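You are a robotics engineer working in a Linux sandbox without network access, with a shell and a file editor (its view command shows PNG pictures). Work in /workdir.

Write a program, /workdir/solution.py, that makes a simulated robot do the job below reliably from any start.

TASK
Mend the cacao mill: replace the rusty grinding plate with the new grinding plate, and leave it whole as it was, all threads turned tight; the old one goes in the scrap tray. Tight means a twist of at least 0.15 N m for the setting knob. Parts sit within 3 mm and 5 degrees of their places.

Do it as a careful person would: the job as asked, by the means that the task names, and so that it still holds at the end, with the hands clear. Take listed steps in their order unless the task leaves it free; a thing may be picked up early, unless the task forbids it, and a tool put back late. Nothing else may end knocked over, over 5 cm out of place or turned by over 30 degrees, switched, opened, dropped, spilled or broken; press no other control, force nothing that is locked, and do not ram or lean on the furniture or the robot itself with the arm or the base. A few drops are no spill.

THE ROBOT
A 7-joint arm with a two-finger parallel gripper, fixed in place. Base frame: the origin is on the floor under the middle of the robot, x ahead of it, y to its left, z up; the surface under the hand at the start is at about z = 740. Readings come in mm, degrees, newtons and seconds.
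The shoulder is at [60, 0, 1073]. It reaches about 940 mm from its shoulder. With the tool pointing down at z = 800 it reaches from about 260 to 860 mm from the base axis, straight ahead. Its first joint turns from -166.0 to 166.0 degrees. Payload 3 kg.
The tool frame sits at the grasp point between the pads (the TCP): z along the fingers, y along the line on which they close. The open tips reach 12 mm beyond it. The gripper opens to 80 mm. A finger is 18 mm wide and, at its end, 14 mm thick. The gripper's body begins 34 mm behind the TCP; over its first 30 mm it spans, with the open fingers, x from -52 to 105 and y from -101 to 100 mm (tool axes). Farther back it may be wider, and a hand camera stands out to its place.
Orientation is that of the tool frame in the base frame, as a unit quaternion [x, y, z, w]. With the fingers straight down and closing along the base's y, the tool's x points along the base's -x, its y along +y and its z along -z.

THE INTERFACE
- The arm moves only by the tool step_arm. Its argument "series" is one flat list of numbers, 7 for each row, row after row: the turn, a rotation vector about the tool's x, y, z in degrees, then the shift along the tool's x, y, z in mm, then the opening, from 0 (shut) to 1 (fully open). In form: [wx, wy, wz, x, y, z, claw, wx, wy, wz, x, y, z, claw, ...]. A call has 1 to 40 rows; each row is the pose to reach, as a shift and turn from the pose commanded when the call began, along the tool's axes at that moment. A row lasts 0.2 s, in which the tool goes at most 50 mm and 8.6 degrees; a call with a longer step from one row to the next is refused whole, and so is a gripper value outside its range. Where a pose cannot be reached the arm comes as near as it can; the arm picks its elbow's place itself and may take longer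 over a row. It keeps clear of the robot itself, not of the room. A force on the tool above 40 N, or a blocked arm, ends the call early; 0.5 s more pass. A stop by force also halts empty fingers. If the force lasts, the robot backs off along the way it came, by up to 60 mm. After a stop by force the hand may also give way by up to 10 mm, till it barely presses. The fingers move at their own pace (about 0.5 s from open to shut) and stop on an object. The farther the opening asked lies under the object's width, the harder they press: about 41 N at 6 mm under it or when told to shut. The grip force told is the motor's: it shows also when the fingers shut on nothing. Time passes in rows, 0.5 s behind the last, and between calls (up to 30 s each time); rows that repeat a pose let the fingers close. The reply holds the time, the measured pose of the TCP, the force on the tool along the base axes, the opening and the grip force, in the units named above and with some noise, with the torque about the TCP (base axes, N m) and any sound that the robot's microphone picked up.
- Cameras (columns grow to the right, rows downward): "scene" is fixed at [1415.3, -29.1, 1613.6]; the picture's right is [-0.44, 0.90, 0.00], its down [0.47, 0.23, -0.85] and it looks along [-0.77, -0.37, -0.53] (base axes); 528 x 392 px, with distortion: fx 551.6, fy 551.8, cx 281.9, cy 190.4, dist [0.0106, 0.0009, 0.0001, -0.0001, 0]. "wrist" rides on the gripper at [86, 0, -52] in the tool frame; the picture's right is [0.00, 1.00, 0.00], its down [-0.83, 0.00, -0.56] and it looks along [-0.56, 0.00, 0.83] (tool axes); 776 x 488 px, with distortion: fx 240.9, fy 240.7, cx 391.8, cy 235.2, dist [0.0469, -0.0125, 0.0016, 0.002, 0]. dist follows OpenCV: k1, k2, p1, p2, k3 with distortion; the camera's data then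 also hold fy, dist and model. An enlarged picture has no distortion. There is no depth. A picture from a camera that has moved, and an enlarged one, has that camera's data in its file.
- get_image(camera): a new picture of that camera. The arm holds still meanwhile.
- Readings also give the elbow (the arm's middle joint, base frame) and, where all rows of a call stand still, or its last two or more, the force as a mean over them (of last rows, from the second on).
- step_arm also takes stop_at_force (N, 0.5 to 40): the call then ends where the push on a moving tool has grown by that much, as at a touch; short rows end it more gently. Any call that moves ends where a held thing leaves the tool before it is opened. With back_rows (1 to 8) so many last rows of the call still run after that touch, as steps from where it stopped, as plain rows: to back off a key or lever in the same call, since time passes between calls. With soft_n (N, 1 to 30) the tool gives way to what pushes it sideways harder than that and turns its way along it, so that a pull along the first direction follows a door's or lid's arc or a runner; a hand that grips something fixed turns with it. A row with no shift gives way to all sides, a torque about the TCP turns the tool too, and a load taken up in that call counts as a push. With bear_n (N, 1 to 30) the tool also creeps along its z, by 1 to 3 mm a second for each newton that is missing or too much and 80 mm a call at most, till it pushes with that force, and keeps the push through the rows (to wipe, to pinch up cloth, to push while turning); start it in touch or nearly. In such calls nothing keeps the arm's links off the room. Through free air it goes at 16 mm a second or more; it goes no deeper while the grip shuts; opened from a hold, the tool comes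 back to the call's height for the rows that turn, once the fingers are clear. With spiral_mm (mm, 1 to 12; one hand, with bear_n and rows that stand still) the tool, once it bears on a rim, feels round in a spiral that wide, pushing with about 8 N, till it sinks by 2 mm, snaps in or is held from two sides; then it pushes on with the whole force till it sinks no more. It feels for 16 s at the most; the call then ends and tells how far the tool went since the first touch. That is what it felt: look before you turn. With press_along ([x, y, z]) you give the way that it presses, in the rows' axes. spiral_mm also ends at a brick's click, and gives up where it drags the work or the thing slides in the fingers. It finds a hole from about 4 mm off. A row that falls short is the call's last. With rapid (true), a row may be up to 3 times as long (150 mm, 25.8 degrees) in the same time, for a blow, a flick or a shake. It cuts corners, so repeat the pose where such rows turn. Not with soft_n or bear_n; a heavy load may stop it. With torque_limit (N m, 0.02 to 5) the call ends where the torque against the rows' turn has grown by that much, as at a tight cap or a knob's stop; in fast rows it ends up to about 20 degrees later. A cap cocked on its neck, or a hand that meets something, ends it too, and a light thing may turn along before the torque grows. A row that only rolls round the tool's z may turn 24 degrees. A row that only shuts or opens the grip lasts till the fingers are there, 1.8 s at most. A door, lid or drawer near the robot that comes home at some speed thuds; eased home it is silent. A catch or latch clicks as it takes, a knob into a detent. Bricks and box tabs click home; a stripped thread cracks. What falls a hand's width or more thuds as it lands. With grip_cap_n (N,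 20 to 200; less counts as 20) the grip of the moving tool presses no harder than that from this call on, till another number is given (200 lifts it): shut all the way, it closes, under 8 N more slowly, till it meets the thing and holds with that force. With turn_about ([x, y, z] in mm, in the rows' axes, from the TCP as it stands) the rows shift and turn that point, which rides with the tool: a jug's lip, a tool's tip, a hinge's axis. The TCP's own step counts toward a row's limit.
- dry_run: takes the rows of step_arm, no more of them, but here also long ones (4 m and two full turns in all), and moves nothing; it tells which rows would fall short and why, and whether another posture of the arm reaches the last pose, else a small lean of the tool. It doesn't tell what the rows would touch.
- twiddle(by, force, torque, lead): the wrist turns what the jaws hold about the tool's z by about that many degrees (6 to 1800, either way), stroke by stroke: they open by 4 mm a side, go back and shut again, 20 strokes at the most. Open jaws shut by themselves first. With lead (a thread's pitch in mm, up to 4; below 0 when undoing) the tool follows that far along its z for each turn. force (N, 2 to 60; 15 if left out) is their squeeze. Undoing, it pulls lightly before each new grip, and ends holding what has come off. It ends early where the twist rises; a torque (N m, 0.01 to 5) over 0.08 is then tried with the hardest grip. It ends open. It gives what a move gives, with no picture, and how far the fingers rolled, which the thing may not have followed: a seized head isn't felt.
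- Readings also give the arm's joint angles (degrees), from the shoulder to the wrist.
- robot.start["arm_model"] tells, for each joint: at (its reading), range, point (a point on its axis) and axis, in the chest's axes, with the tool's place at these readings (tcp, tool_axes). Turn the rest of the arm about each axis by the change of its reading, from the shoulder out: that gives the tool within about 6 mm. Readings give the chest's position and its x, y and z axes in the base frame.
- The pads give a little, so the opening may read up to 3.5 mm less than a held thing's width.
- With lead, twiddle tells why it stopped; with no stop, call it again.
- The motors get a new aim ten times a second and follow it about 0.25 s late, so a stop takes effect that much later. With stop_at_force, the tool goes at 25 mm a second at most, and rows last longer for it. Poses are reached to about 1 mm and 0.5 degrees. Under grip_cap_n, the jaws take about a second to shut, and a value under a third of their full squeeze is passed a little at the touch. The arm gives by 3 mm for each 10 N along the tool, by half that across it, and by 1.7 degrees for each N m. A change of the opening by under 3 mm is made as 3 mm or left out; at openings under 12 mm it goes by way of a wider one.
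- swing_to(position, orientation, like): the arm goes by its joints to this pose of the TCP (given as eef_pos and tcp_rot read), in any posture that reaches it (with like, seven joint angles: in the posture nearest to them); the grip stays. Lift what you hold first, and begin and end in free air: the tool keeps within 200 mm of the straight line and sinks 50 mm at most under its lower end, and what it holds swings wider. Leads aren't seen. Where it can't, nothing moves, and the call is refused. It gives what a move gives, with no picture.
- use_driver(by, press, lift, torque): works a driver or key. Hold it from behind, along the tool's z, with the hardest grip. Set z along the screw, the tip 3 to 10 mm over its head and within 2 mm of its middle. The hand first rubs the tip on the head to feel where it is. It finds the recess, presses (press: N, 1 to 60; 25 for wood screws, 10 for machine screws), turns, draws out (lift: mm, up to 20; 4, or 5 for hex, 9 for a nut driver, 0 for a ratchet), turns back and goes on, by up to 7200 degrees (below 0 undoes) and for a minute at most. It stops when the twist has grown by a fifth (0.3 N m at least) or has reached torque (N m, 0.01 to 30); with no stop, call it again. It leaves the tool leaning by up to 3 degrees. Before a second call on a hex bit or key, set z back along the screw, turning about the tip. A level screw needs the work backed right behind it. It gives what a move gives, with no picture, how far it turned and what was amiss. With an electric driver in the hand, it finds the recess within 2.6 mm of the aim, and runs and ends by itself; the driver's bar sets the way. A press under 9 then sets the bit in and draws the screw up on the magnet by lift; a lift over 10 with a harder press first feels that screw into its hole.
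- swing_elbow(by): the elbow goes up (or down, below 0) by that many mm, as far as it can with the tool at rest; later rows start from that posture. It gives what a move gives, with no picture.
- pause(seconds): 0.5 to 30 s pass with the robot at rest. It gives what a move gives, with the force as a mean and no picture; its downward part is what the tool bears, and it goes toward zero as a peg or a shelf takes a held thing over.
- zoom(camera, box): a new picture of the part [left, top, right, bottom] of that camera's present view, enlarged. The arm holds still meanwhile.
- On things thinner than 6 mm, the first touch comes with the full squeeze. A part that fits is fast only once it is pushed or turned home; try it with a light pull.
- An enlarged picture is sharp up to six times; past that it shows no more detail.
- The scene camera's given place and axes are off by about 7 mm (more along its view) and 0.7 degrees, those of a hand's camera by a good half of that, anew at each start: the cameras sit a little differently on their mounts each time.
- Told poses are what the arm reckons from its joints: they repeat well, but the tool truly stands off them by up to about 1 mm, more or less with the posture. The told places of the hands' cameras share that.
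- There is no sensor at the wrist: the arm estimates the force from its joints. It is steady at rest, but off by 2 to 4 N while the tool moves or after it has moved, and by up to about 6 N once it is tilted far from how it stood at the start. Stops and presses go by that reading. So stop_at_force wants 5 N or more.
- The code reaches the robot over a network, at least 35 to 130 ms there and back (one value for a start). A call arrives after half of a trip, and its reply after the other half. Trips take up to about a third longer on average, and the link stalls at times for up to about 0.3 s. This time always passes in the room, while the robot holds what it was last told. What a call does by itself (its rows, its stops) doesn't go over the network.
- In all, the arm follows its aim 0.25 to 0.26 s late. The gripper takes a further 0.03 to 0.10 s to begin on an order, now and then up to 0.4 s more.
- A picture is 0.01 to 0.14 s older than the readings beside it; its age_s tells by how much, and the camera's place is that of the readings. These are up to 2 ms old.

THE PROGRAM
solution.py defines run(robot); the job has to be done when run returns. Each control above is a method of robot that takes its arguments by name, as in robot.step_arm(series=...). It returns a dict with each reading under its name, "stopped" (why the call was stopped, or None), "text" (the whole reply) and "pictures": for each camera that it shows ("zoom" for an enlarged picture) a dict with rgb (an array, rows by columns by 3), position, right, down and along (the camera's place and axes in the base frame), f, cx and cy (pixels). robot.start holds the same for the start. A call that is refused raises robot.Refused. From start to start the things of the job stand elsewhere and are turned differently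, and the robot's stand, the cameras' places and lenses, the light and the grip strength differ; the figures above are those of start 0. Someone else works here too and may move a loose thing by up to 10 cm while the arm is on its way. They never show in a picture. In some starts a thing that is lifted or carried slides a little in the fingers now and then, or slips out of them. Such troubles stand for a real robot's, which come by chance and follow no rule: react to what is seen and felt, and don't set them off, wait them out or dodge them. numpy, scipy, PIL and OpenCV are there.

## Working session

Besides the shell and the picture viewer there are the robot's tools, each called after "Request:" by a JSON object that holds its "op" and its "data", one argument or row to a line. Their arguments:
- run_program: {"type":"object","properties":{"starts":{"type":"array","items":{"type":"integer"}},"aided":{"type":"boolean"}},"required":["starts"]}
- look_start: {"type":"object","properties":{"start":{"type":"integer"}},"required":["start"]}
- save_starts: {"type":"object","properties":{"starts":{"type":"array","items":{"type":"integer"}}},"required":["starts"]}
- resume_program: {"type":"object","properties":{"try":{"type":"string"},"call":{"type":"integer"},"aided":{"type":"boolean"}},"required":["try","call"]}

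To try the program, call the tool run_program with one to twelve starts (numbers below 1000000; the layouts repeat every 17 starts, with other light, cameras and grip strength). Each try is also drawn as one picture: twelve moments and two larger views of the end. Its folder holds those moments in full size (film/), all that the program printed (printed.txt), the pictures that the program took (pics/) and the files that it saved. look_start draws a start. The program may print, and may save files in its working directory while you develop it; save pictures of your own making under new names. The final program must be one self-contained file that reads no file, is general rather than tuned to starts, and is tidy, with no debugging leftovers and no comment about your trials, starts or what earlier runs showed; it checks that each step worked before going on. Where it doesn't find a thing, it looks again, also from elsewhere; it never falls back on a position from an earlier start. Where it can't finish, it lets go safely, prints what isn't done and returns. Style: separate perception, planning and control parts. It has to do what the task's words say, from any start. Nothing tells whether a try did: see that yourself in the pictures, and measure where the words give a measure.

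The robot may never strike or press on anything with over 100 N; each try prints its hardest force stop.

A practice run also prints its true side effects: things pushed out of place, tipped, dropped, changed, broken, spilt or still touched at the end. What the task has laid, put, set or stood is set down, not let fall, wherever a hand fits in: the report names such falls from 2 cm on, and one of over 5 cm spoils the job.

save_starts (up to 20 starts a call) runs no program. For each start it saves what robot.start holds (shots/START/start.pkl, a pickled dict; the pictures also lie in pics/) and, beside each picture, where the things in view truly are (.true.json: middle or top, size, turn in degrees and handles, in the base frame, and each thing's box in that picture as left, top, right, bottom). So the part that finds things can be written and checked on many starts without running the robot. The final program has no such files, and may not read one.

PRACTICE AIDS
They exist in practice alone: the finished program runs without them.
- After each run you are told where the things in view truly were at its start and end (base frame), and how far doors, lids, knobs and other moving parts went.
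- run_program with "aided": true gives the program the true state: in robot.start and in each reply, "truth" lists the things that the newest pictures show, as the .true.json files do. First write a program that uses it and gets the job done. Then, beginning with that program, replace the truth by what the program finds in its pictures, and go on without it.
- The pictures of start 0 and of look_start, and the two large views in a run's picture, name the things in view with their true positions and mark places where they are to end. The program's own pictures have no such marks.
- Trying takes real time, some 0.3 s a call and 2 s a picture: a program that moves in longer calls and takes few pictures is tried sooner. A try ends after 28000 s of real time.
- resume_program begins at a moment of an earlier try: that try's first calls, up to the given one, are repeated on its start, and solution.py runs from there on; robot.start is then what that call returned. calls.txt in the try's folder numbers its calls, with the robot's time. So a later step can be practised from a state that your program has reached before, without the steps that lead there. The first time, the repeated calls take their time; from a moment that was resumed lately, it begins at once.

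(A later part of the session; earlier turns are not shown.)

```bash
cd /workdir; cat dev/src/00_head.py dev/src/10_things.py
```

```text
"""Mend the cacao mill: swap the rusty grinding plate for the new one.

The mill is a stack on a fixed spindle: plate, runner (which carries the hopper), crank and
setting knob.  The upper parts are taken off and parked on the work board, the plates are
exchanged with the hand leaning so that the spindle passes between the gripper and its
camera, and the stack is rebuilt.  Lengths are in mm, angles in degrees, forces in N.
"""
import contextlib
import functools
import itertools
import math
from dataclasses import dataclass, field

import cv2
import numpy as np
from scipy.spatial import ConvexHull
from scipy.spatial.transform import Rotation


class Trouble(Exception):
    """A step could not be done."""


class Slipped(Trouble):
    """The held part has left the fingers."""

    def __init__(self, part, pose):
        super().__init__(f"the {part.name} slipped out of the fingers")
        self.part, self.pose = part, pose


# =============================================================================================
# Geometry
# =============================================================================================

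UP = np.array([0.0, 0.0, 1.0])


def turn(axis, degrees):
    return Rotation.from_euler(axis, degrees, degrees=True).as_matrix()


def wrap(angle, period=360.0):
    return (angle + period / 2) % period - period / 2


def heading(yaw):
    return np.array([math.cos(math.radians(yaw)), math.sin(math.radians(yaw)), 0.0])


def tipped(toward, degrees):
    """The turn that tips an upright thing toward a heading."""
    return Rotation.from_rotvec(degrees * heading(toward + 90), degrees=True).as_matrix()


def azimuth(vector):
    return math.degrees(math.atan2(vector[1], vector[0]))


def unit(vectors):
    return vectors / np.maximum(np.linalg.norm(vectors, axis=-1, keepdims=True), 1e-9)


def apart(a, b):
    """Level distance between two points."""
    return float(np.hypot(a[0] - b[0], a[1] - b[1]))


def grid(centre, radius, step):
    """Points on a level disc."""
    ticks = np.arange(-radius, radius + 1, step)
    points = np.array([(x, y, 0) for x in ticks for y in ticks], float)
    return centre + points[np.hypot(points[:, 0], points[:, 1]) <= radius]


class Pose:
    """A rigid frame: origin p, axes in the columns of R."""

    def __init__(self, p=(0, 0, 0), R=None):
        self.p = np.array(p, float)
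        self.R = np.eye(3) if R is None else np.array(R, float)

    @classmethod
    def level(cls, p, yaw):
        return cls(p, turn("z", yaw))

    @classmethod
    def hand(cls, p, yaw, lean=0.0, roll=0.0):
        """A tool pose, fingers down.  The camera faces `yaw`; a negative lean raises it."""
        return cls(p, turn("ZYX", [yaw, -lean, roll]) @ turn("y", 180))

    def __matmul__(self, other):
        if isinstance(other, Pose):
            return Pose(self.p + self.R @ other.p, self.R @ other.R)
        return np.asarray(other, float) @ self.R.T + self.p

    def inverse(self):
        return Pose(-self.R.T @ self.p, self.R.T)

    def shifted(self, by):
        return Pose(self.p + by, self.R)

    def raised(self, by):
        return Pose(self.p + by * UP, self.R)

    def nudged(self, change):
        """Shifted by (x, y, z) and turned by a rotation vector, both in its own axes."""
        return self @ Pose(change[:3], Rotation.from_rotvec(change[3:], degrees=True).as_matrix())

    def angle_to(self, other):
        return math.degrees(Rotation.from_matrix(self.R.T @ other.R).magnitude())

    @property
    def yaw(self):
        return azimuth(self.R[:, 0])

    @property
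    def tilt(self):
        return math.degrees(math.acos(np.clip(self.R[2, 2], -1, 1)))

    @property
    def hand_angles(self):
        """Yaw, lean and roll of a tool pose."""
        angles = Rotation.from_matrix(self.R @ turn("y", -180)).as_euler("ZYX", degrees=True)
        return angles * [1, -1, 1]


class Box:
    """A box, grown by `rounding` on every side."""

    def __init__(self, low, high, pose=Pose(), rounding=0.0):
        self.low, self.high = np.array(low, float), np.array(high, float)
        self.pose, self.rounding = pose, rounding

    def placed(self, pose):
        return Box(self.low, self.high, pose @ self.pose, self.rounding)

    def corners(self):
        return self.pose @ list(itertools.product(*zip(self.low, self.high)))

    def distance(self, points):
        local = (points - self.pose.p) @ self.pose.R
        out = np.maximum(self.low - local, local - self.high)
        outside = np.linalg.norm(np.maximum(out, 0), axis=-1)
        return outside + np.minimum(out.max(axis=-1), 0) - self.rounding


class Drum:
    """A cylinder about its frame's z, hollow where it has a bore."""

    def __init__(self, radius, bottom, top, bore=0.0, pose=Pose()):
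        self.radius, self.bottom, self.top, self.bore, self.pose = radius, bottom, top, bore, pose

    def placed(self, pose):
        return Drum(self.radius, self.bottom, self.top, self.bore, pose @ self.pose)

    def corners(self):
        return self.pose @ dots(ring(self.radius, self.bottom), ring(self.radius, self.top))

    def distance(self, points):
        local = (points - self.pose.p) @ self.pose.R
        r, z = np.hypot(local[..., 0], local[..., 1]), local[..., 2]
        side = np.maximum(r - self.radius, self.bore - r) if self.bore else r - self.radius
        end = np.maximum(z - self.top, self.bottom - z)
        outside = np.hypot(np.maximum(side, 0), np.maximum(end, 0))
        return outside + np.minimum(np.maximum(side, end), 0)


def line(a, b, radius=0.0, step=1.5):
    """Rows of (point, tangent, radius) along an edge; with a radius, along a round bar."""
    a, b = np.array(a, float), np.array(b, float)
    count = max(2, round(np.linalg.norm(b - a) / step))
    shares = (np.arange(count)[:, None] + 0.5) / count
    return np.hstack([a + shares * (b - a), np.tile([*unit(b - a), radius], (count, 1))])


def square(half, z, radius=0.0, step=1.5):
    corners = [(half, half, z), (-half, half, z), (-half, -half, z), (half, -half, z)]
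    return np.vstack([line(corners[k - 1], corners[k], radius, step) for k in range(4)])


def ring(radius, z, x=0.0, step=2.0):
    angles = np.linspace(0, 2 * math.pi, round(2 * math.pi * radius / step), endpoint=False)
    cos, sin, zero = np.cos(angles), np.sin(angles), 0 * angles
    return np.column_stack([x + radius * cos, radius * sin, zero + z, -sin, cos, zero, zero])


def sides(radius, bottom, top, x=0.0, step=1.5):
    return line((x, 0, bottom), (x, 0, top), radius, step)


def uprights(half, bottom, top, radius):
    return np.vstack([line((x, y, bottom), (x, y, top), radius)
                      for x in (-half, half) for y in (-half, half)])


def dots(*edges, count=24):
    """A few points, spread evenly along the edges."""
    points = np.vstack(edges)[:, :3]
    return points[np.linspace(0, len(points), count, endpoint=False).astype(int)]


# =============================================================================================
# The things of the job.  Each has its origin under its axis, and z up as it sits on the mill.
# =============================================================================================

CAMERA_AT = np.array([86.0, 0.0, -52.0])
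TABLE_Z, BOARD_THICKNESS, TRAY_FLOOR, STAND_DECK = 740.0, 12.0, 4.0, 11.0
SPINDLE_TOP, KNOB_THREAD, THREAD_PITCH = 156.0, 7.5, 1.25

# Hues: the logarithms of red and of blue over green; before them, where it counts, that of lightness.
WOOD, GREEN, YELLOW, GREY = (0.17, -0.3), (-0.45, -0.25), (0.1, -0.9), (0.0, 0.03)
RED, RUST, COPPER, DARK = (0.9, 0.05), (0.5, -0.2), (0.65, -0.5), (2.7, 0.2, 0.0)


@dataclass(eq=False)
class Thing:
    name: str
    solids: list
    edges: list                 # its outline in pictures
    marks: list                 # (hue, points that have it, points that don't)
    symmetry: float = 90.0      # the turn about z that leaves it the same; 0 for any
    seat: float = 0.0           # height of its origin on the mill, over the board
    grip_height: float = 0.0
    width: float = 0.0          # between the fingers
    grip_yaws: tuple = ()
    leans: tuple = (0,)
    balls: list = field(default_factory=list)
    footprint: list = field(default_factory=list)
    tumbles: tuple = ((), ())   # the pitches and the rolls at which it may lie after a fall

    def outline(self, eye):
        """Points and tangents of the edges; round bars show theirs where the sight grazes them."""
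        rows = np.vstack(self.edges)
        rows = np.vstack([rows, rows[rows[:, 6] > 0] * [1, 1, 1, 1, 1, 1, -1]])
        points, tangents, radii = rows[:, :3], rows[:, 3:6], rows[:, 6:]
        aside = np.cross(tangents, eye - points)
        sine = np.clip(radii / (np.linalg.norm(aside, axis=1, keepdims=True) + 1e-6), -1, 1)
        toward = np.cross(unit(aside), tangents)
        return points + radii * (unit(aside) * np.sqrt(1 - sine ** 2) + toward * sine), tangents

    def placed(self, pose):
        return [solid.placed(pose) for solid in self.solids]

    def bottom(self, pose):
        """The height of its lowest point."""
        return (pose @ self.corners)[:, 2].min()

    def corners(self):
        return np.vstack([solid.corners() for solid in self.solids])

    @property
    def bounds(self):
        """The lowest and the highest corner of a box round it."""
        return np.array([self.corners.min(axis=0), self.corners.max(axis=0)])

    @property
    def opening(self):
        """How wide the fingers come at it."""
        return min(80.0, self.width + 24)


def plate(name, hue, height):
    return Thing(
        name, [Drum(27.9, 0, height - 0.1)],
        [ring(27.9, 0), ring(27.9, height), sides(27.9, 1, 14), square(9.45, height, step=1)],
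        [(hue, dots(ring(18, height), ring(24, height)), dots(ring(42, 6)))],
        seat=46, grip_height=17, width=55.4, grip_yaws=ANY_YAW, leans=(-42,),
        balls=[(x, y, 8, 13) for x, y in ((17, 0), (-17, 0), (0, 17), (0, -17))],
        footprint=[(0, 0, 28)], tumbles=(range(0, 76, 15), (0,)))


def face(half, low, high):
    """The edges of a rectangle on the leaflet's leaning face."""
    corners = LEAFLET_FACE @ [(-half, 0, low), (half, 0, low), (half, 0, high), (-half, 0, high)]
    return np.vstack([line(corners[k - 1], corners[k], step=6) for k in range(4)])


ANY_YAW = tuple(range(0, 360, 15))
LEAFLET_FACE = Pose((0, 0, 0), turn("x", 28))
LEAFLET = Thing(
    "leaflet", [Box((-209, -12, 1), (209, -0.5, 299), LEAFLET_FACE), Box((-209, -200, 0), (209, -70, 130))],
    [face(210, 0, 300)],
    [(GREY, dots(face(200, 10, 290), face(185, 20, 150), count=80),
      dots(face(228, -18, 318), count=40))],
    symmetry=360)
TRAY = Thing(
    "scrap tray",
    [Box((57.2, -58, 0), (59.8, 58, 19.8), Pose.level((0, 0, 0), side)) for side in range(0, 360, 90)],
    [square(60, 20, step=3), square(57, 20, step=3), square(59, 0, step=3)],
    [(YELLOW, dots(square(52, 8), square(30, 4), count=48), dots(square(76, 8), count=32))])
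STAND = Thing(
    "mill's stand",
    [Box((-70.4, -70.4, 4.2), (70.4, 70.4, 7.1), rounding=4.2), Drum(63.5, 0, 24.9, bore=60.3),
     Drum(24, 0, 46), Drum(3.8, 0, 155.3)],
    [square(70.4, 4.2, 4.2, step=4), square(70.4, 7.1, 4.2, step=4), ring(63.5, 24.9, step=4),
     ring(60.3, 24.9, step=4), sides(4, 66, 140, step=3), ring(3, SPINDLE_TOP, step=1)],
    [(GREEN, dots(square(66, 10), ring(50, 11), count=48), dots(square(90, 3), count=32))])
KNOB = Thing(
    "setting knob", [Drum(13.9, 11.4, 22), Drum(12.9, 11.4, 23.9), Drum(12.7, 0, 2.85), Drum(8, 0, 11.4)],
    [ring(14.2, 11.4, step=1.2), ring(13, 24, step=1.2), sides(14.6, 12.4, 21, step=1),
     ring(13, 0, step=1.2), ring(12.7, 2.85, step=1.2)],
    [(RED, dots(ring(5, 20), ring(9, 18)), dots(ring(28, 16)))],
    symmetry=0, seat=141, grip_height=21, width=28.3, grip_yaws=ANY_YAW,
    balls=[(0, 0, 12, 17)], footprint=[(0, 0, 15)], tumbles=(range(0, 181, 15), (0,)))
CRANK = Thing(
    "crank",
    [Box((-14.55, -14.55, 0.4), (14.55, 14.55, 14.8), rounding=0.4), Box((15, -7.9, 0), (87, 7.9, 5.1)),
     Drum(11.4, 8, 45, pose=Pose((82.1, 0, 0)))],
    [square(14.55, 0.4, 0.4), square(14.55, 14.8, 0.4), square(8.66, 15.2), uprights(14.55, 1, 15, 0.4),
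     sides(11.5, 16, 38, 82.1),
     *(line((16, y, z), (84, y, z), step=2.5) for y in (-7.9, 7.9) for z in (0, 5.1))],
    [(GREY, dots(square(12, 14), line((18, -3, 5), (64, -3, 5)), line((18, 3, 5), (64, 3, 5)), count=32),
      dots(line((-20, -27, 5), (64, -20, 5)), line((-20, 27, 5), (64, 20, 5))))],
    symmetry=360, seat=125, grip_height=14, width=29.4, grip_yaws=(0, 180),
    balls=[(0, 0, 12, 20), (30, 0, 5, 10), (55, 0, 5, 10), (81, 0, 10, 15), (81, 0, 35, 15)],
    footprint=[(0, 0, 21), (42, 0, 14), (81, 0, 14)],
    tumbles=((-25, -8, 8, 25), range(-135, 136, 15)))
RUNNER = Thing(
    "runner",
    [Drum(27.9, 0, 15.2), Drum(21, 16, 42), Drum(26, 36, 48, bore=20), Drum(29.2, 47, 55.8, bore=26.75),
     Drum(12, 0, 61.3), Box((-7, -7, 60), (7, 7, 73.8), rounding=1)],
    [ring(27.9, 0), ring(27.9, 15.2), sides(27.9, 0, 15.2), ring(12.05, 61.3),
     square(7, 73.8, 1, step=1), ring(5, 74.8, step=1.2), uprights(7, 64, 74, 1)],
    [(DARK, dots(ring(23, 56), ring(16, 56)), dots(ring(42, 56)))],
    seat=62, grip_height=77.5, width=15.7, grip_yaws=(0, 90, 180, 270), leans=(0, 10, -10, 18, -18),
    balls=[(x, y, z, 16) for x, y in ((16, 0), (-16, 0), (0, 16), (0, -16)) for z in (14, 42)],
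    footprint=[(0, 0, 30)], tumbles=(range(0, 41, 10), (0,)))
HOPPER = Thing(
    "hopper", RUNNER.solids, [ring(29.5, 55.85), ring(26.75, 55.85)], RUNNER.marks,
    symmetry=0, grip_height=54, width=59, grip_yaws=ANY_YAW)
TOPPLED = Thing(
    "toppled hopper", [Drum(21.7, 16, 40, bore=19), Drum(25, 36, 48, bore=22), Drum(29.2, 47, 55.8, bore=26.75)],
    [*HOPPER.edges, ring(22, 16), sides(22, 16, 24), sides(23, 26, 30), sides(25, 34, 37),
     sides(28, 41, 44), sides(29.5, 47, 56)],
    [(COPPER, dots(ring(6, 30), ring(14, 30)), dots(ring(52, 20)))],
    symmetry=0, grip_height=50, width=59, grip_yaws=ANY_YAW, tumbles=(range(50, 131, 10), (0,)))
COCKED = [Pose(3 * heading(yaw) + 3 * UP, tipped(yaw, 9.5)) for yaw in range(0, 360, 45)]
OLD_PLATE = plate("rusty plate", RUST, 15.4)
NEW_PLATE = plate("new plate", GREY, 14.85)
PLATES = (OLD_PLATE, NEW_PLATE)


class Bench:
    """Where the things are believed to be."""

    HOVER = 45.0

    def __init__(self):
        self.where = {}
        self.level = TABLE_Z + BOARD_THICKNESS
        self.board = None           # rows of (outward direction, offset) for the board's edges
        self.crank_turn = 0.0       # how the crank is to stand against the stand

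    @property
    def table(self):
        return Box((-2e3, -2e3, 0), (2e3, 2e3, self.level))

    def obstacles(self, ignore=()):
        return [solid for thing, pose in self.where.items() if thing not in ignore
                for solid in thing.placed(pose)]

    def margins(self, points):
        """How far inside each of the board's edges the points lie."""
        return -(points[..., :2] @ self.board[:, :2].T + self.board[:, 2])

    def on_spindle(self, pose):
        return apart(pose.p, self.where[STAND].p) < 10

    def in_tray(self, pose):
        return TRAY in self.where and np.abs(self.where[TRAY].inverse() @ pose.p)[:2].max() < 45

    @property
    def mill(self):
        """The stand and the parts that are on it."""
        return [thing for thing, pose in self.where.items() if self.on_spindle(pose)]

    def note(self, thing, pose):
        """Takes a new sighting in; the stand carries its parts along."""
        if thing is STAND and STAND in self.where:
            motion = pose @ self.where[STAND].inverse()
            self.where.update({part: motion @ self.where[part] for part in self.mill})
        self.where[thing] = pose

    def seats(self, part):
        """The poses in which a part sits right on the mill."""
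        stand = self.where[STAND]
        yaw = stand.yaw + self.crank_turn
        if part is CRANK and RUNNER in self.where:
            yaw += wrap(self.where[RUNNER].yaw - yaw, 90)
        yaws = [yaw] if part in (CRANK, RUNNER) else stand.yaw + np.arange(0, 360, 90)
        return [Pose.level(stand.p + part.seat * UP, yaw) for yaw in yaws]

    def is_seated(self, part):
        pose = self.where[part]
        return pose.tilt < 8 and self.on_spindle(pose) and any(
            abs(pose.p[2] - seat.p[2]) < 2.5 and (part is KNOB or abs(wrap(pose.yaw - seat.yaw)) < 4)
            for seat in self.seats(part))

    def headroom(self, part, pose):
        """How far a part at this pose has to rise before it may move sideways."""
        if self.on_spindle(pose):
            return max(self.HOVER, self.level + SPINDLE_TOP + 12 - pose.p[2])
        return max(self.HOVER, part.bounds[1, 2] - part.grip_height + 25)

    def rests(self, thing, guess):
        """The poses in which a thing that shows about at `guess` can be lying."""
        def level(z):
            return Pose.level((*guess.p[:2], z), guess.yaw)

        if thing in (STAND, LEAFLET):
            return [guess]
        if self.on_spindle(guess):
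            return [level(self.level + thing.seat + rise) for rise in (0, 7, 14, 21)]
        if thing is not TRAY and self.in_tray(guess):
            return [level(self.level + TRAY_FLOOR)]
        if apart(guess.p, self.where[STAND].p) < 70:
            return [level(self.level + STAND_DECK)]
        margins, radius = self.margins(guess.p), thing.bounds[1, 1]
        inside, outward = margins.min(), self.board[margins.argmin()]
        poses = [level(self.level)] * int(inside > -10)
        poses += [level(self.level - BOARD_THICKNESS)] * int(inside < 10 - radius)
        if -radius - 10 < inside < 10 and radius > 20:
            sine = BOARD_THICKNESS / (radius + np.clip(-inside, 0, radius))
            tilt = tipped(azimuth(outward), math.degrees(math.asin(sine)))
            poses.append(Pose(level(self.level - BOARD_THICKNESS + radius * sine).p, tilt @ guess.R))
        return poses

    def tumbles(self, thing, point):
        """The poses in which a fallen thing can lie or lean, with its middle over a point."""
        floor = self.rests(thing, Pose(point))[0].p[2]
        middle, poses = thing.bounds.mean(axis=0), []
        for angles in itertools.product(range(0, 360, 10), *thing.tumbles):
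            R = turn("ZYX", angles)
            pose = Pose(point - R @ middle, R)
            poses.append(pose.raised(floor - thing.bottom(pose)))
        return poses
```

```bash
cd /workdir; cat dev/src/20_perception.py
```

```text
# =============================================================================================
# Perception
# =============================================================================================

class View:
    """A picture with its camera.  `mount` corrects the place that is told for the camera."""

    def __init__(self, picture, mount=Pose(), near=(), cast=(0, 0)):
        axes = np.column_stack([picture["right"], picture["down"], picture["along"]])
        self.camera = Pose(picture["position"], Rotation.from_matrix(axes).as_matrix()) @ mount
        self.focal = np.array([picture["f"], picture.get("fy", picture["f"])])
        self.centre = np.array([picture["cx"], picture["cy"]])
        self.distortion = np.array(picture.get("dist", np.zeros(5)), float)
        self.rgb = picture["rgb"]
        self.size = np.array(self.rgb.shape[1::-1])
        self.near = list(near)      # solids of the hand that are in the way
        self.cast = cast            # the camera's tint, to be taken off the hues

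    def pixels(self, local):
        """Where points, given in the camera's frame, appear."""
        x, y = np.moveaxis(local[..., :2] / np.maximum(local[..., 2:], 1e-3), -1, 0)
        k1, k2, p1, p2, _ = self.distortion
        r2 = np.minimum(x * x + y * y, 4.0)
        bulge = 1 + k1 * r2 + k2 * r2 * r2
        bent = [x * bulge + 2 * p1 * x * y + p2 * (r2 + 2 * x * x),
                y * bulge + 2 * p2 * x * y + p1 * (r2 + 2 * y * y)]
        return np.stack(bent, axis=-1) * self.focal + self.centre

    def project(self, points):
        return self.pixels(self.camera.inverse() @ points)

    def holds(self, pixels, border=2):
        return ((pixels > border) & (pixels < self.size - 1 - border)).all(axis=-1)

    def hides(self, points, solids):
        """Which points have the hand or one of the solids between them and the camera."""
        sight = (self.camera.p - points)[:, None]
        by_point = points[:, None] + np.linspace(0, 14.5, 60)[:, None] ** 2 * unit(sight)
        by_camera = self.camera.p - np.linspace(0, 0.5, 25)[:, None] * sight
        hidden = np.zeros(len(points), bool)
        for solid in (*solids, *self.near):
            hidden[~hidden] = solid.distance(by_point[~hidden]).min(axis=1) < -0.05
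        for solid in self.near:
            hidden[~hidden] = solid.distance(by_camera[~hidden]).min(axis=1) < 1.0
        return hidden

    def colours(self, points):
        """The tones at rows of points, and whether each point is in sight."""
        local = self.camera.inverse() @ points
        pixels = self.pixels(local)
        shown = self.holds(pixels) & (local[..., 2] > 25) & (self.sample(self.shaded, pixels) == 0)
        return self.sample(self.tones, pixels) - np.float32([0, *self.cast]), shown

    def hue(self, points):
        """The usual hue at the points that are in sight."""
        tones, shown = self.colours(points[None])
        return np.median(tones[shown if shown.any() else ~shown][:, 1:], axis=0)

    @staticmethod
    def sample(image, pixels):
        pixels = pixels.astype(np.float32)
        return cv2.remap(image, pixels[..., 0], pixels[..., 1], cv2.INTER_LINEAR,
                         borderMode=cv2.BORDER_REPLICATE)

    def shaded(self):
        """A mask of what the hand hides."""
        mask = np.zeros(self.rgb.shape[:2], np.uint8)
        for solid in self.near:
            local = self.camera.inverse() @ solid.corners()
            pixels = local[:, :2] / np.maximum(local[:, 2:], 3) * self.focal + self.centre
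            cv2.fillConvexPoly(mask, cv2.convexHull(pixels.round().astype(np.int32)), 1)
        return mask

    def tones(self):
        """Lightness and two hues, as logarithms, so that shade leaves the hues alone."""
        logs = cv2.GaussianBlur(np.log(self.rgb.astype(np.float32) + 15), (0, 0), 1.1)
        return logs @ np.float32([[1 / 3, 1, 0], [1 / 3, -1, -1], [1 / 3, 0, 1]])

    def slopes(self):
        weighted = self.tones * np.float32([1.0, 1.8, 1.5])
        return [cv2.Sobel(weighted, -1, *order, scale=1 / 8) for order in ((1, 0), (0, 1))]

    def edges_near(self, across, pixels):
        """A map of the edges that lie square to a direction, spread by so many pixels."""
        by_x, by_y = self.slopes
        cos, sin, _ = np.float32(heading(across))
        rise, run = (np.linalg.norm(by_x * a + by_y * b, axis=-1) for a, b in ((cos, sin), (-sin, cos)))
        strength = np.maximum(rise - 1.5 * run - 0.008, 0)
        strength = cv2.GaussianBlur(strength / (strength + 0.02), (0, 0), 1.0)
        return cv2.GaussianBlur(cv2.dilate(strength, np.ones((round(1.5 * pixels),) * 2)), (0, 0), pixels / 2)


class Trace:
    """The picture's edges that run beside the expected outline of a thing."""

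    PEAKS = 5

    def __init__(self, view, thing, local, others, reach):
        """`local` is the thing's pose in the camera's frame; `reach` how far to look, in mm."""
        pose = view.camera @ local
        points, tangents = thing.outline(local.inverse().p)
        solids = [*thing.placed(pose), *others]
        seen = view.holds(view.pixels(local @ points)) & ((local @ points)[:, 2] > 25)
        seen[seen] = ~view.hides(pose @ points[seen], solids)
        self.view, self.points, tangents = view, points[seen], tangents[seen]
        self.base = view.pixels(local @ self.points)
        along = unit(view.pixels(local @ (self.points + 0.1 * tangents)) - self.base)
        self.normals = along[:, ::-1] * [1, -1]
        self.scale = view.focal[0] / (local @ self.points)[:, 2]
        self.peaks = self.strengths = np.zeros((0, self.PEAKS))
        if reach and seen.any():
            self.find_peaks(along, reach)

    def find_peaks(self, along, reach):
        half = math.ceil(reach * self.scale.max()) + 5
        steps = np.arange(-half, half + 1.0)
        across = self.base[:, None] + steps[:, None] * self.normals[:, None]
        by_x, by_y = (sum(self.view.sample(slope, across + side * along[:, None])
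                          for side in (-2, 0, 2)) / 3 for slope in self.view.slopes)
        rise, run = (np.linalg.norm(by_x * way[:, None, :1] + by_y * way[:, None, 1:], axis=-1)
                     for way in (self.normals, along))
        sharp = rise - cv2.morphologyEx(rise, cv2.MORPH_OPEN, np.ones((1, 11), np.uint8))
        left, middle, right = rise[:, :-2], rise[:, 1:-1], rise[:, 2:]
        strength = np.maximum(sharp - run - 0.004, 0)[:, 1:-1] * (middle > left) * (middle >= right)
        place = steps[1:-1] + 0.5 * (right - left) / np.maximum(2 * middle - left - right, 1e-6)
        best = np.argsort(-strength, axis=1)[:, :self.PEAKS]
        strength = np.take_along_axis(strength, best, axis=1)
        self.peaks = np.take_along_axis(place, best, axis=1) / self.scale[:, None]
        self.strengths = strength / (strength + 0.02)

    def offsets(self, local):
        """How far each outline point moves across the outline, in mm, for another pose."""
        moved = self.view.pixels(local @ self.points) - self.base
        return (moved * self.normals).sum(axis=1) / self.scale


class Fit:
    """Finds the unknowns that lay the outlines of things on the edges in the pictures.

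    A sighting is (view, thing, other solids, place), where place(unknowns) gives the thing's
    pose in the camera's frame.  `spread` tells how far each unknown may be from `first`.
    """

    def __init__(self, sightings, spread, first=None, reach=None):
        self.sightings, self.spread = sightings, np.maximum(spread, 0.01)
        self.unknowns = np.zeros(len(spread)) if first is None else np.array(first, float)
        self.support = 0.0
        if reach and self.trace(reach):
            self.search(reach)
        for width in (0.9, 0.4):
            if self.trace(4 * width + 1):
                change, self.support = self.refine(np.zeros(len(spread)), (1.5 * width, width))
                self.unknowns = self.unknowns + change

    def trace(self, reach):
        traces, slopes = [], []
        for view, thing, others, place in self.sightings:
            trace = Trace(view, thing, place(self.unknowns), others, reach)
            traces.append(trace)
            slopes.append(np.column_stack([trace.offsets(place(self.unknowns + step)) / 0.05
                                           for step in 0.05 * np.eye(len(self.spread))]))
        self.slopes = np.vstack(slopes)
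        self.peaks = np.vstack([trace.peaks for trace in traces])
        self.strengths = np.vstack([trace.strengths for trace in traces])
        self.pixel = np.concatenate([1 / trace.scale for trace in traces])[:, None]
        return len(self.peaks) >= 20

    def agreement(self, changes, width):
        """For each change, outline point and peak: how well the peak agrees."""
        miss = self.peaks - (changes @ self.slopes.T)[..., None]
        return self.strengths * np.exp(-0.5 * miss ** 2 / (width ** 2 + 0.5 * self.pixel ** 2)), miss

    def search(self, reach):
        """Tries changes all over the spread, and follows the best few home."""
        changes = np.random.default_rng(0).uniform(-1, 1, (1500, len(self.spread))) * self.spread
        changes[:300] *= np.linspace(0, 1, 300)[:, None]
        width = max(0.6, reach / 10)
        scores = np.concatenate([self.agreement(part, width)[0].max(axis=2).mean(axis=1)
                                 for part in np.split(changes, 15)])
        homes = [self.refine(changes[k], (width, 0.7 * width, 0.5)) for k in np.argsort(-scores)[:12]]
        self.unknowns = self.unknowns + max(homes, key=lambda home: home[1])[0]

    def refine(self, change, widths):
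        prior = np.diag(1 / self.spread ** 2)
        for width in np.repeat(widths, 4):
            agreement, miss = self.agreement(change, width)
            shares = agreement ** 2
            pull = (shares * miss).sum(axis=1) / (shares.sum(axis=1) + 1e-12)
            weighted = self.slopes.T * agreement.max(axis=1) * 0.3 / (width ** 2 + self.pixel[:, 0] ** 2)
            change = change + np.linalg.solve(weighted @ self.slopes + prior,
                                              weighted @ pull - prior @ (self.unknowns + change))
        return change, float(self.agreement(change, 0.45)[0].max(axis=1).mean())


def refit(view, thing, pose, spread, others=(), reach=None):
    """The pose near `pose` that suits the picture best, and the share of its outline seen."""
    back = view.camera.inverse()
    fit = Fit([(view, thing, others, lambda x: back @ pose.nudged(x))], spread, reach=reach)
    return pose.nudged(fit.unknowns), fit.support


def best_turn(view, thing, poses, others):
    """Like refit, for a thing that may be turned any way about its axis from any of the poses."""
    back, fits = view.camera.inverse(), []
    for pose, yaw in itertools.product(poses, np.arange(0, thing.symmetry, 10)):
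        turned = pose.nudged((0, 0, 0, 0, 0, wrap(yaw, thing.symmetry)))
        fit = Fit([(view, thing, others, lambda x: back @ turned.nudged(x))],
                  (1, 1, 1, 0, 3 * (thing is CRANK), 8))
        fits.append((turned.nudged(fit.unknowns), fit.support, (fit.support - 0.3) * len(fit.peaks) ** 0.5))
    return max(fits, key=lambda fit: fit[2])[:2]


def rummage(view, thing, poses, others, slack):
    """Like refit, for a thing that is within `slack` mm, level, of any of many poses."""
    middle, back = poses[0] @ thing.bounds.mean(axis=0), view.camera.inverse()
    shifts = grid(np.zeros(3), slack, 2.5)
    offsets = view.project(middle + shifts) - view.project(middle)
    scale = view.focal[0] / (back @ middle)[2]
    maps = np.array([view.edges_near(15 * k, 2 * scale) for k in range(12)])
    tries = []
    for pose in poses:
        trace = Trace(view, thing, back @ pose, (), reach=0)
        ways = np.round(np.degrees(np.arctan2(*trace.normals.T[::-1])) / 15).astype(int) % 12
        x, y = np.clip(trace.base[::2] + offsets[:, None], 0, view.size - 1).astype(int).T
        scores = (maps[ways[::2, None], y, x] - 0.2).sum(axis=0) / math.sqrt(len(x) + 20)
        tries.append((scores.max(), pose.shifted(shifts[scores.argmax()])))
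    tries.sort(key=lambda attempt: -attempt[0])
    return best(refit(view, thing, pose, loose_spread(thing), others, reach=8) for _, pose in tries[:16])


def loose_spread(thing):
    return (8, 8, 8, 7, 7, 7 * bool(thing.symmetry))


def best(fits):
    return max(fits, key=lambda fit: fit[1], default=(None, 0.0))


def likeness(view, marks, centres, yaw):
    """How well the colours suit the marks, for a level thing at each of the centres."""
    total = np.zeros(len(centres))
    for hue, inside, outside in marks:
        tones, shown = view.colours(centres[:, None] + np.vstack([inside, outside]) @ turn("z", -yaw))
        off = np.linalg.norm(tones[..., -len(hue):] - hue, axis=-1)
        off = np.where(shown, off, np.median(off, axis=1, keepdims=True))
        has, lacks = np.sort(off[:, :len(inside)]), np.sort(off[:, len(inside):])
        contrast = lacks[:, :len(outside) * 3 // 4].mean(axis=1) - has[:, len(inside) // 4:].mean(axis=1)
        total += contrast * (shown.mean(axis=1) > 0.5)
    return total


def spot(view, marks, centres, yaws=(0,), count=4, allowed=None):
    """The likeliest level poses among the centres and yaws, each with its likeness."""
    centres = centres[view.holds(view.project(centres), -60)]
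    if len(centres) == 0:
        return []
    scores = np.array([likeness(view, marks, centres, yaw) * (allowed(centres, yaw) if allowed else 1)
                       for yaw in yaws])
    turns, scores = scores.argmax(axis=0), scores.max(axis=0)
    found = []
    while len(found) < count and scores.max() > 0:
        k = int(scores.argmax())
        found.append((Pose.level(centres[k], yaws[turns[k]]), float(scores[k])))
        scores[np.linalg.norm(centres - centres[k], axis=1) < 25] = 0
    return found


def spot_mill(view, centres, least=0.45):
    """The rough pose of the whole mill, by its green stand and red knob, or None."""
    lift = KNOB.seat * UP
    marks = STAND.marks + [(hue, has + lift, lacks + lift) for hue, has, lacks in KNOB.marks]
    pose, score = best(spot(view, marks, centres, range(0, 90, 10), count=1))
    return pose if score > least else None


def spot_leaflet(view, mill, before=None):
    """The pose of the leaflet that stands facing the mill, or None."""
    def faces_mill(centres, yaw):
        across, ahead, _ = ((mill.p - centres) @ turn("z", yaw)).T
        return (ahead > 100) & (np.abs(across) < 300)

    def fitted(guess):
        pose, support = refit(view, LEAFLET, guess, (30, 30, 1, 2, 0, 10), reach=45)
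        return pose, support * view.colours(pose @ LEAFLET.edges[0][None, :, :3])[1].mean()

    centres = grid(mill.p - BOARD_THICKNESS * UP, 480, 15)
    guesses = spot(view, LEAFLET.marks, centres, range(0, 360, 10), allowed=faces_mill)
    guesses += [(Pose.level(before.p, before.yaw), 0)] if before else []
    pose, support = best(fitted(guess) for guess, _ in guesses)
    return pose if support > 0.35 else None


def colour_cast(view, mill):
    return view.hue(mill @ dots(square(95, 0), count=60)) + view.cast - WOOD


def is_wood(view, points, tolerance):
    tones, shown = view.colours(points)
    return shown & (np.linalg.norm(tones[..., 1:] - WOOD, axis=-1) < tolerance), shown


def board_edges(views, mill, step=4):
    """The edges of the patch of bare wood that the mill stands on."""
    ticks = np.arange(-600, 601, step)
    points = mill @ np.dstack([*np.meshgrid(ticks, ticks), np.zeros((len(ticks),) * 2)])
    wood = np.any([is_wood(view, points, 0.07)[0] for view in views], axis=0).astype(np.uint8)
    _, patches = cv2.connectedComponents(cv2.morphologyEx(wood, cv2.MORPH_OPEN, np.ones((7, 7), np.uint8)))
    beside = patches[(patches > 0) & (np.linalg.norm(points - mill.p, axis=-1) < 150)]
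    if len(beside) == 0:
        raise Trouble("the work board is not in sight")
    return ConvexHull(points[patches == np.bincount(beside).argmax()][:, :2]).equations


def calibrate(views, mill, others):
    """The hand camera's true mount and the stand's pose, from views of it from all round."""
    rows, shifts = [], []
    for view in views:
        pose, support = refit(view, STAND, mill, (14, 14, 14, 0, 0, 3), others, reach=20)
        rows.append(support ** 2 * np.c_[-view.camera.R, np.eye(3)[:, :2]])
        shifts.append(support ** 2 * (pose.p - mill.p))
    rough = np.linalg.lstsq(np.vstack(rows), np.concatenate(shifts), rcond=None)[0]
    mill = mill.shifted([*rough[3:], 0])

    def stand(x):
        return mill.nudged([*x[6:9], 0, 0, x[9]])

    sightings = [(view, STAND, others, lambda x, told=view.camera: told.nudged(x[:6]).inverse() @ stand(x))
                 for view in views]
    fit = Fit(sightings, [5, 5, 5, 0.6, 0.6, 0.6, 10, 10, 1, 3], first=[*rough[:3]] + [0] * 7)
    return Pose().nudged(fit.unknowns[:6]), stand(fit.unknowns), fit.support


def hand_solids(tool, opening):
    """The fingers and the gripper's body, as far as they block the hand camera's sight."""
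    solids = [Box((-30, -101, -100), (22, 101, -33), tool)]
    for side in (-1, 1):
        finger = tool @ Pose((0, side * opening / 2, 0), np.diag([1, side, 1]))
        solids += [Box((-10, -1, -12), (11, 16, 13), finger), Box((-12, 5, -22), (12, 28, 0), finger),
                   Box((-12, 14, -40), (14, 45, -15), finger)]
    return solids


class Eyes:
    """Takes pictures with the hand's camera and finds things in them."""

    SURE = 0.45

    def __init__(self, robot, arm, bench):
        self.robot, self.arm, self.bench = robot, arm, bench
        self.lens = View(robot.start["pictures"]["wrist"])
        self.told = arm.pose.inverse() @ self.lens.camera
        self.mount, self.cast = Pose(), (0, 0)

    def view(self, picture, with_load=True):
        arm = self.arm
        near = hand_solids(arm.pose, arm.opening)
        if arm.held and with_load:
            near += arm.held.placed(arm.pose @ arm.hold)
        return View(picture, self.mount, near, self.cast)

    def scene(self):
        return View(self.robot.get_image(camera="scene")["pictures"]["scene"])

    def wide(self):
        return self.view(self.robot.get_image(camera="wrist")["pictures"]["wrist"])

    def close(self, thing, pose, slack, any_turn=False):
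        """An enlarged picture of the thing at the pose, with `slack` mm to spare round it."""
        low, high = thing.bounds + [[-slack], [slack]]
        if any_turn:
            low, high = np.r_[-high[0], -high[0], low[2]], np.r_[high[0], high[0], high[2]]
        corners = Box(low, high, pose).corners()
        camera = self.arm.pose @ self.told @ self.mount
        size = self.lens.size
        pixels = np.clip(self.lens.pixels(camera.inverse() @ corners), 0, size)
        half = size / 2 * np.clip((np.ptp(pixels, axis=0) / size).max() * 0.9, 1 / 6, 0.98)
        middle = np.clip((pixels.min(axis=0) + pixels.max(axis=0)) / 2, half, size - half)
        reply = self.robot.zoom(camera="wrist", box=[int(v) for v in (*(middle - half), *(middle + half))])
        return self.view(reply["pictures"]["zoom"], with_load=thing is not self.arm.held)

    def measure(self, thing, guesses, slack, any_turn=False):
        """The thing's pose, if it is within about `slack` mm of one of the guesses; else None."""
        view = self.close(thing, guesses[0], slack, any_turn)
        others = self.bench.obstacles(ignore=(RUNNER if thing is HOPPER else thing,))
        fits = []
        for guess in guesses:
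            rock = 5 if guess.tilt > 8 else 0
            rise = 0 if thing is STAND else 4 if rock or len(guesses) > 1 else 1
            spread = (slack, slack, rise, rock, 4 if thing is CRANK else rock, 7 * bool(thing.symmetry))
            fits.append(refit(view, thing, guess, spread, others, reach=1.6 * slack))
        pose, support = best(fits)
        if any_turn and thing in (*PLATES, RUNNER, CRANK):
            threaded = guesses if len(guesses) > 1 and self.bench.on_spindle(guesses[0]) else []
            pose, support = best_turn(view, thing, [pose, *threaded], others)
        if thing in PLATES and (view.hue(pose @ thing.marks[0][1])[0] > 0.15) != (thing is OLD_PLATE):
            return None
        return pose if support > (0.35 if thing in (TRAY, STAND) else self.SURE) else None

    def confirm(self, thing, slack=6, any_turn=False):
        """Measures a thing where it is believed to be.  Tells whether it is there."""
        pose = self.measure(thing, [self.bench.where[thing]], slack, any_turn)
        if pose:
            self.bench.note(thing, pose)
        return pose is not None

    def search(self, thing, near, radius):
        """Looks for a thing on the spindle and round `near`.  Tells whether it is found."""
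        bench, view = self.bench, self.wide()
        yaws = range(0, round(thing.symmetry), 10) if thing in (STAND, TRAY, CRANK) else (0,)
        centres = grid(np.r_[near[:2], bench.level], radius, max(5, radius / 70, thing.bounds[1, 1] / 8))
        centres = centres[bench.margins(centres).min(axis=1) > -120]
        others = bench.obstacles(ignore=(thing, *bench.mill) if thing is STAND else (thing,))
        guesses = [guess for guess, _ in spot(view, thing.marks, centres, yaws, count=12)
                   if not view.hides(guess.p[None] + 15 * UP, others)[0]][:4]
        before = bench.where.get(thing, Pose())
        if thing.seat and apart(before.p, bench.where[STAND].p) < 60:
            guesses.insert(0, Pose.level(bench.where[STAND].p, before.yaw))
        elif thing in (STAND, TRAY) and thing in bench.where:
            guesses.insert(0, before)
        for guess in guesses:
            yaw = before.yaw + (wrap(guess.yaw - before.yaw, thing.symmetry) if len(yaws) > 1 else 0)
            pose = self.measure(thing, bench.rests(thing, Pose.level(guess.p, yaw)), 12, any_turn=True)
            if pose:
                bench.note(thing, pose)
                return True
        return False

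    def hopper(self, about):
        """The hopper's pose, straight or cocked on the runner's collar; or None."""
        return self.measure(HOPPER, [about] + [about @ cocked for cocked in COCKED], 4)

    def held_part(self):
        """How the held part sits in the fingers now, or None if it can't be made out."""
        part, hold, tool = self.arm.held, self.arm.hold, self.arm.pose
        view = self.close(part, tool @ hold, 8)
        back, others = (self.told @ self.mount).inverse(), self.bench.obstacles()

        def slid(x):
            return Pose().nudged((*x[:3], 0, x[3], 0)) @ hold.nudged((0, 0, 0, 0, 0, x[4]))

        straight, pitched = (Fit([(view, part, others, lambda x: back @ slid(x))],
                                 (6, 1.5, 6, pitch, 3 * (part in PLATES)), reach=12) for pitch in (0, 14))
        fit = pitched if pitched.support > straight.support + 0.04 else straight
        return slid(fit.unknowns * (1, 0, 1, 1, 1)) if fit.support > self.SURE else None

    def is_bare(self, part, pose):
        """Whether the board is free where the part is to stand."""
        points = np.vstack([grid(pose @ (x, y, 0), radius + 15, 5) for x, y, radius in part.footprint])
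        view = self.wide()
        wood, shown = is_wood(view, points[None], 0.15)
        shown &= ~view.hides(points, self.bench.obstacles()) & (self.bench.margins(points).min(axis=-1) > 6)
        return (shown & ~wood).sum() <= 0.1 * shown.sum()
```

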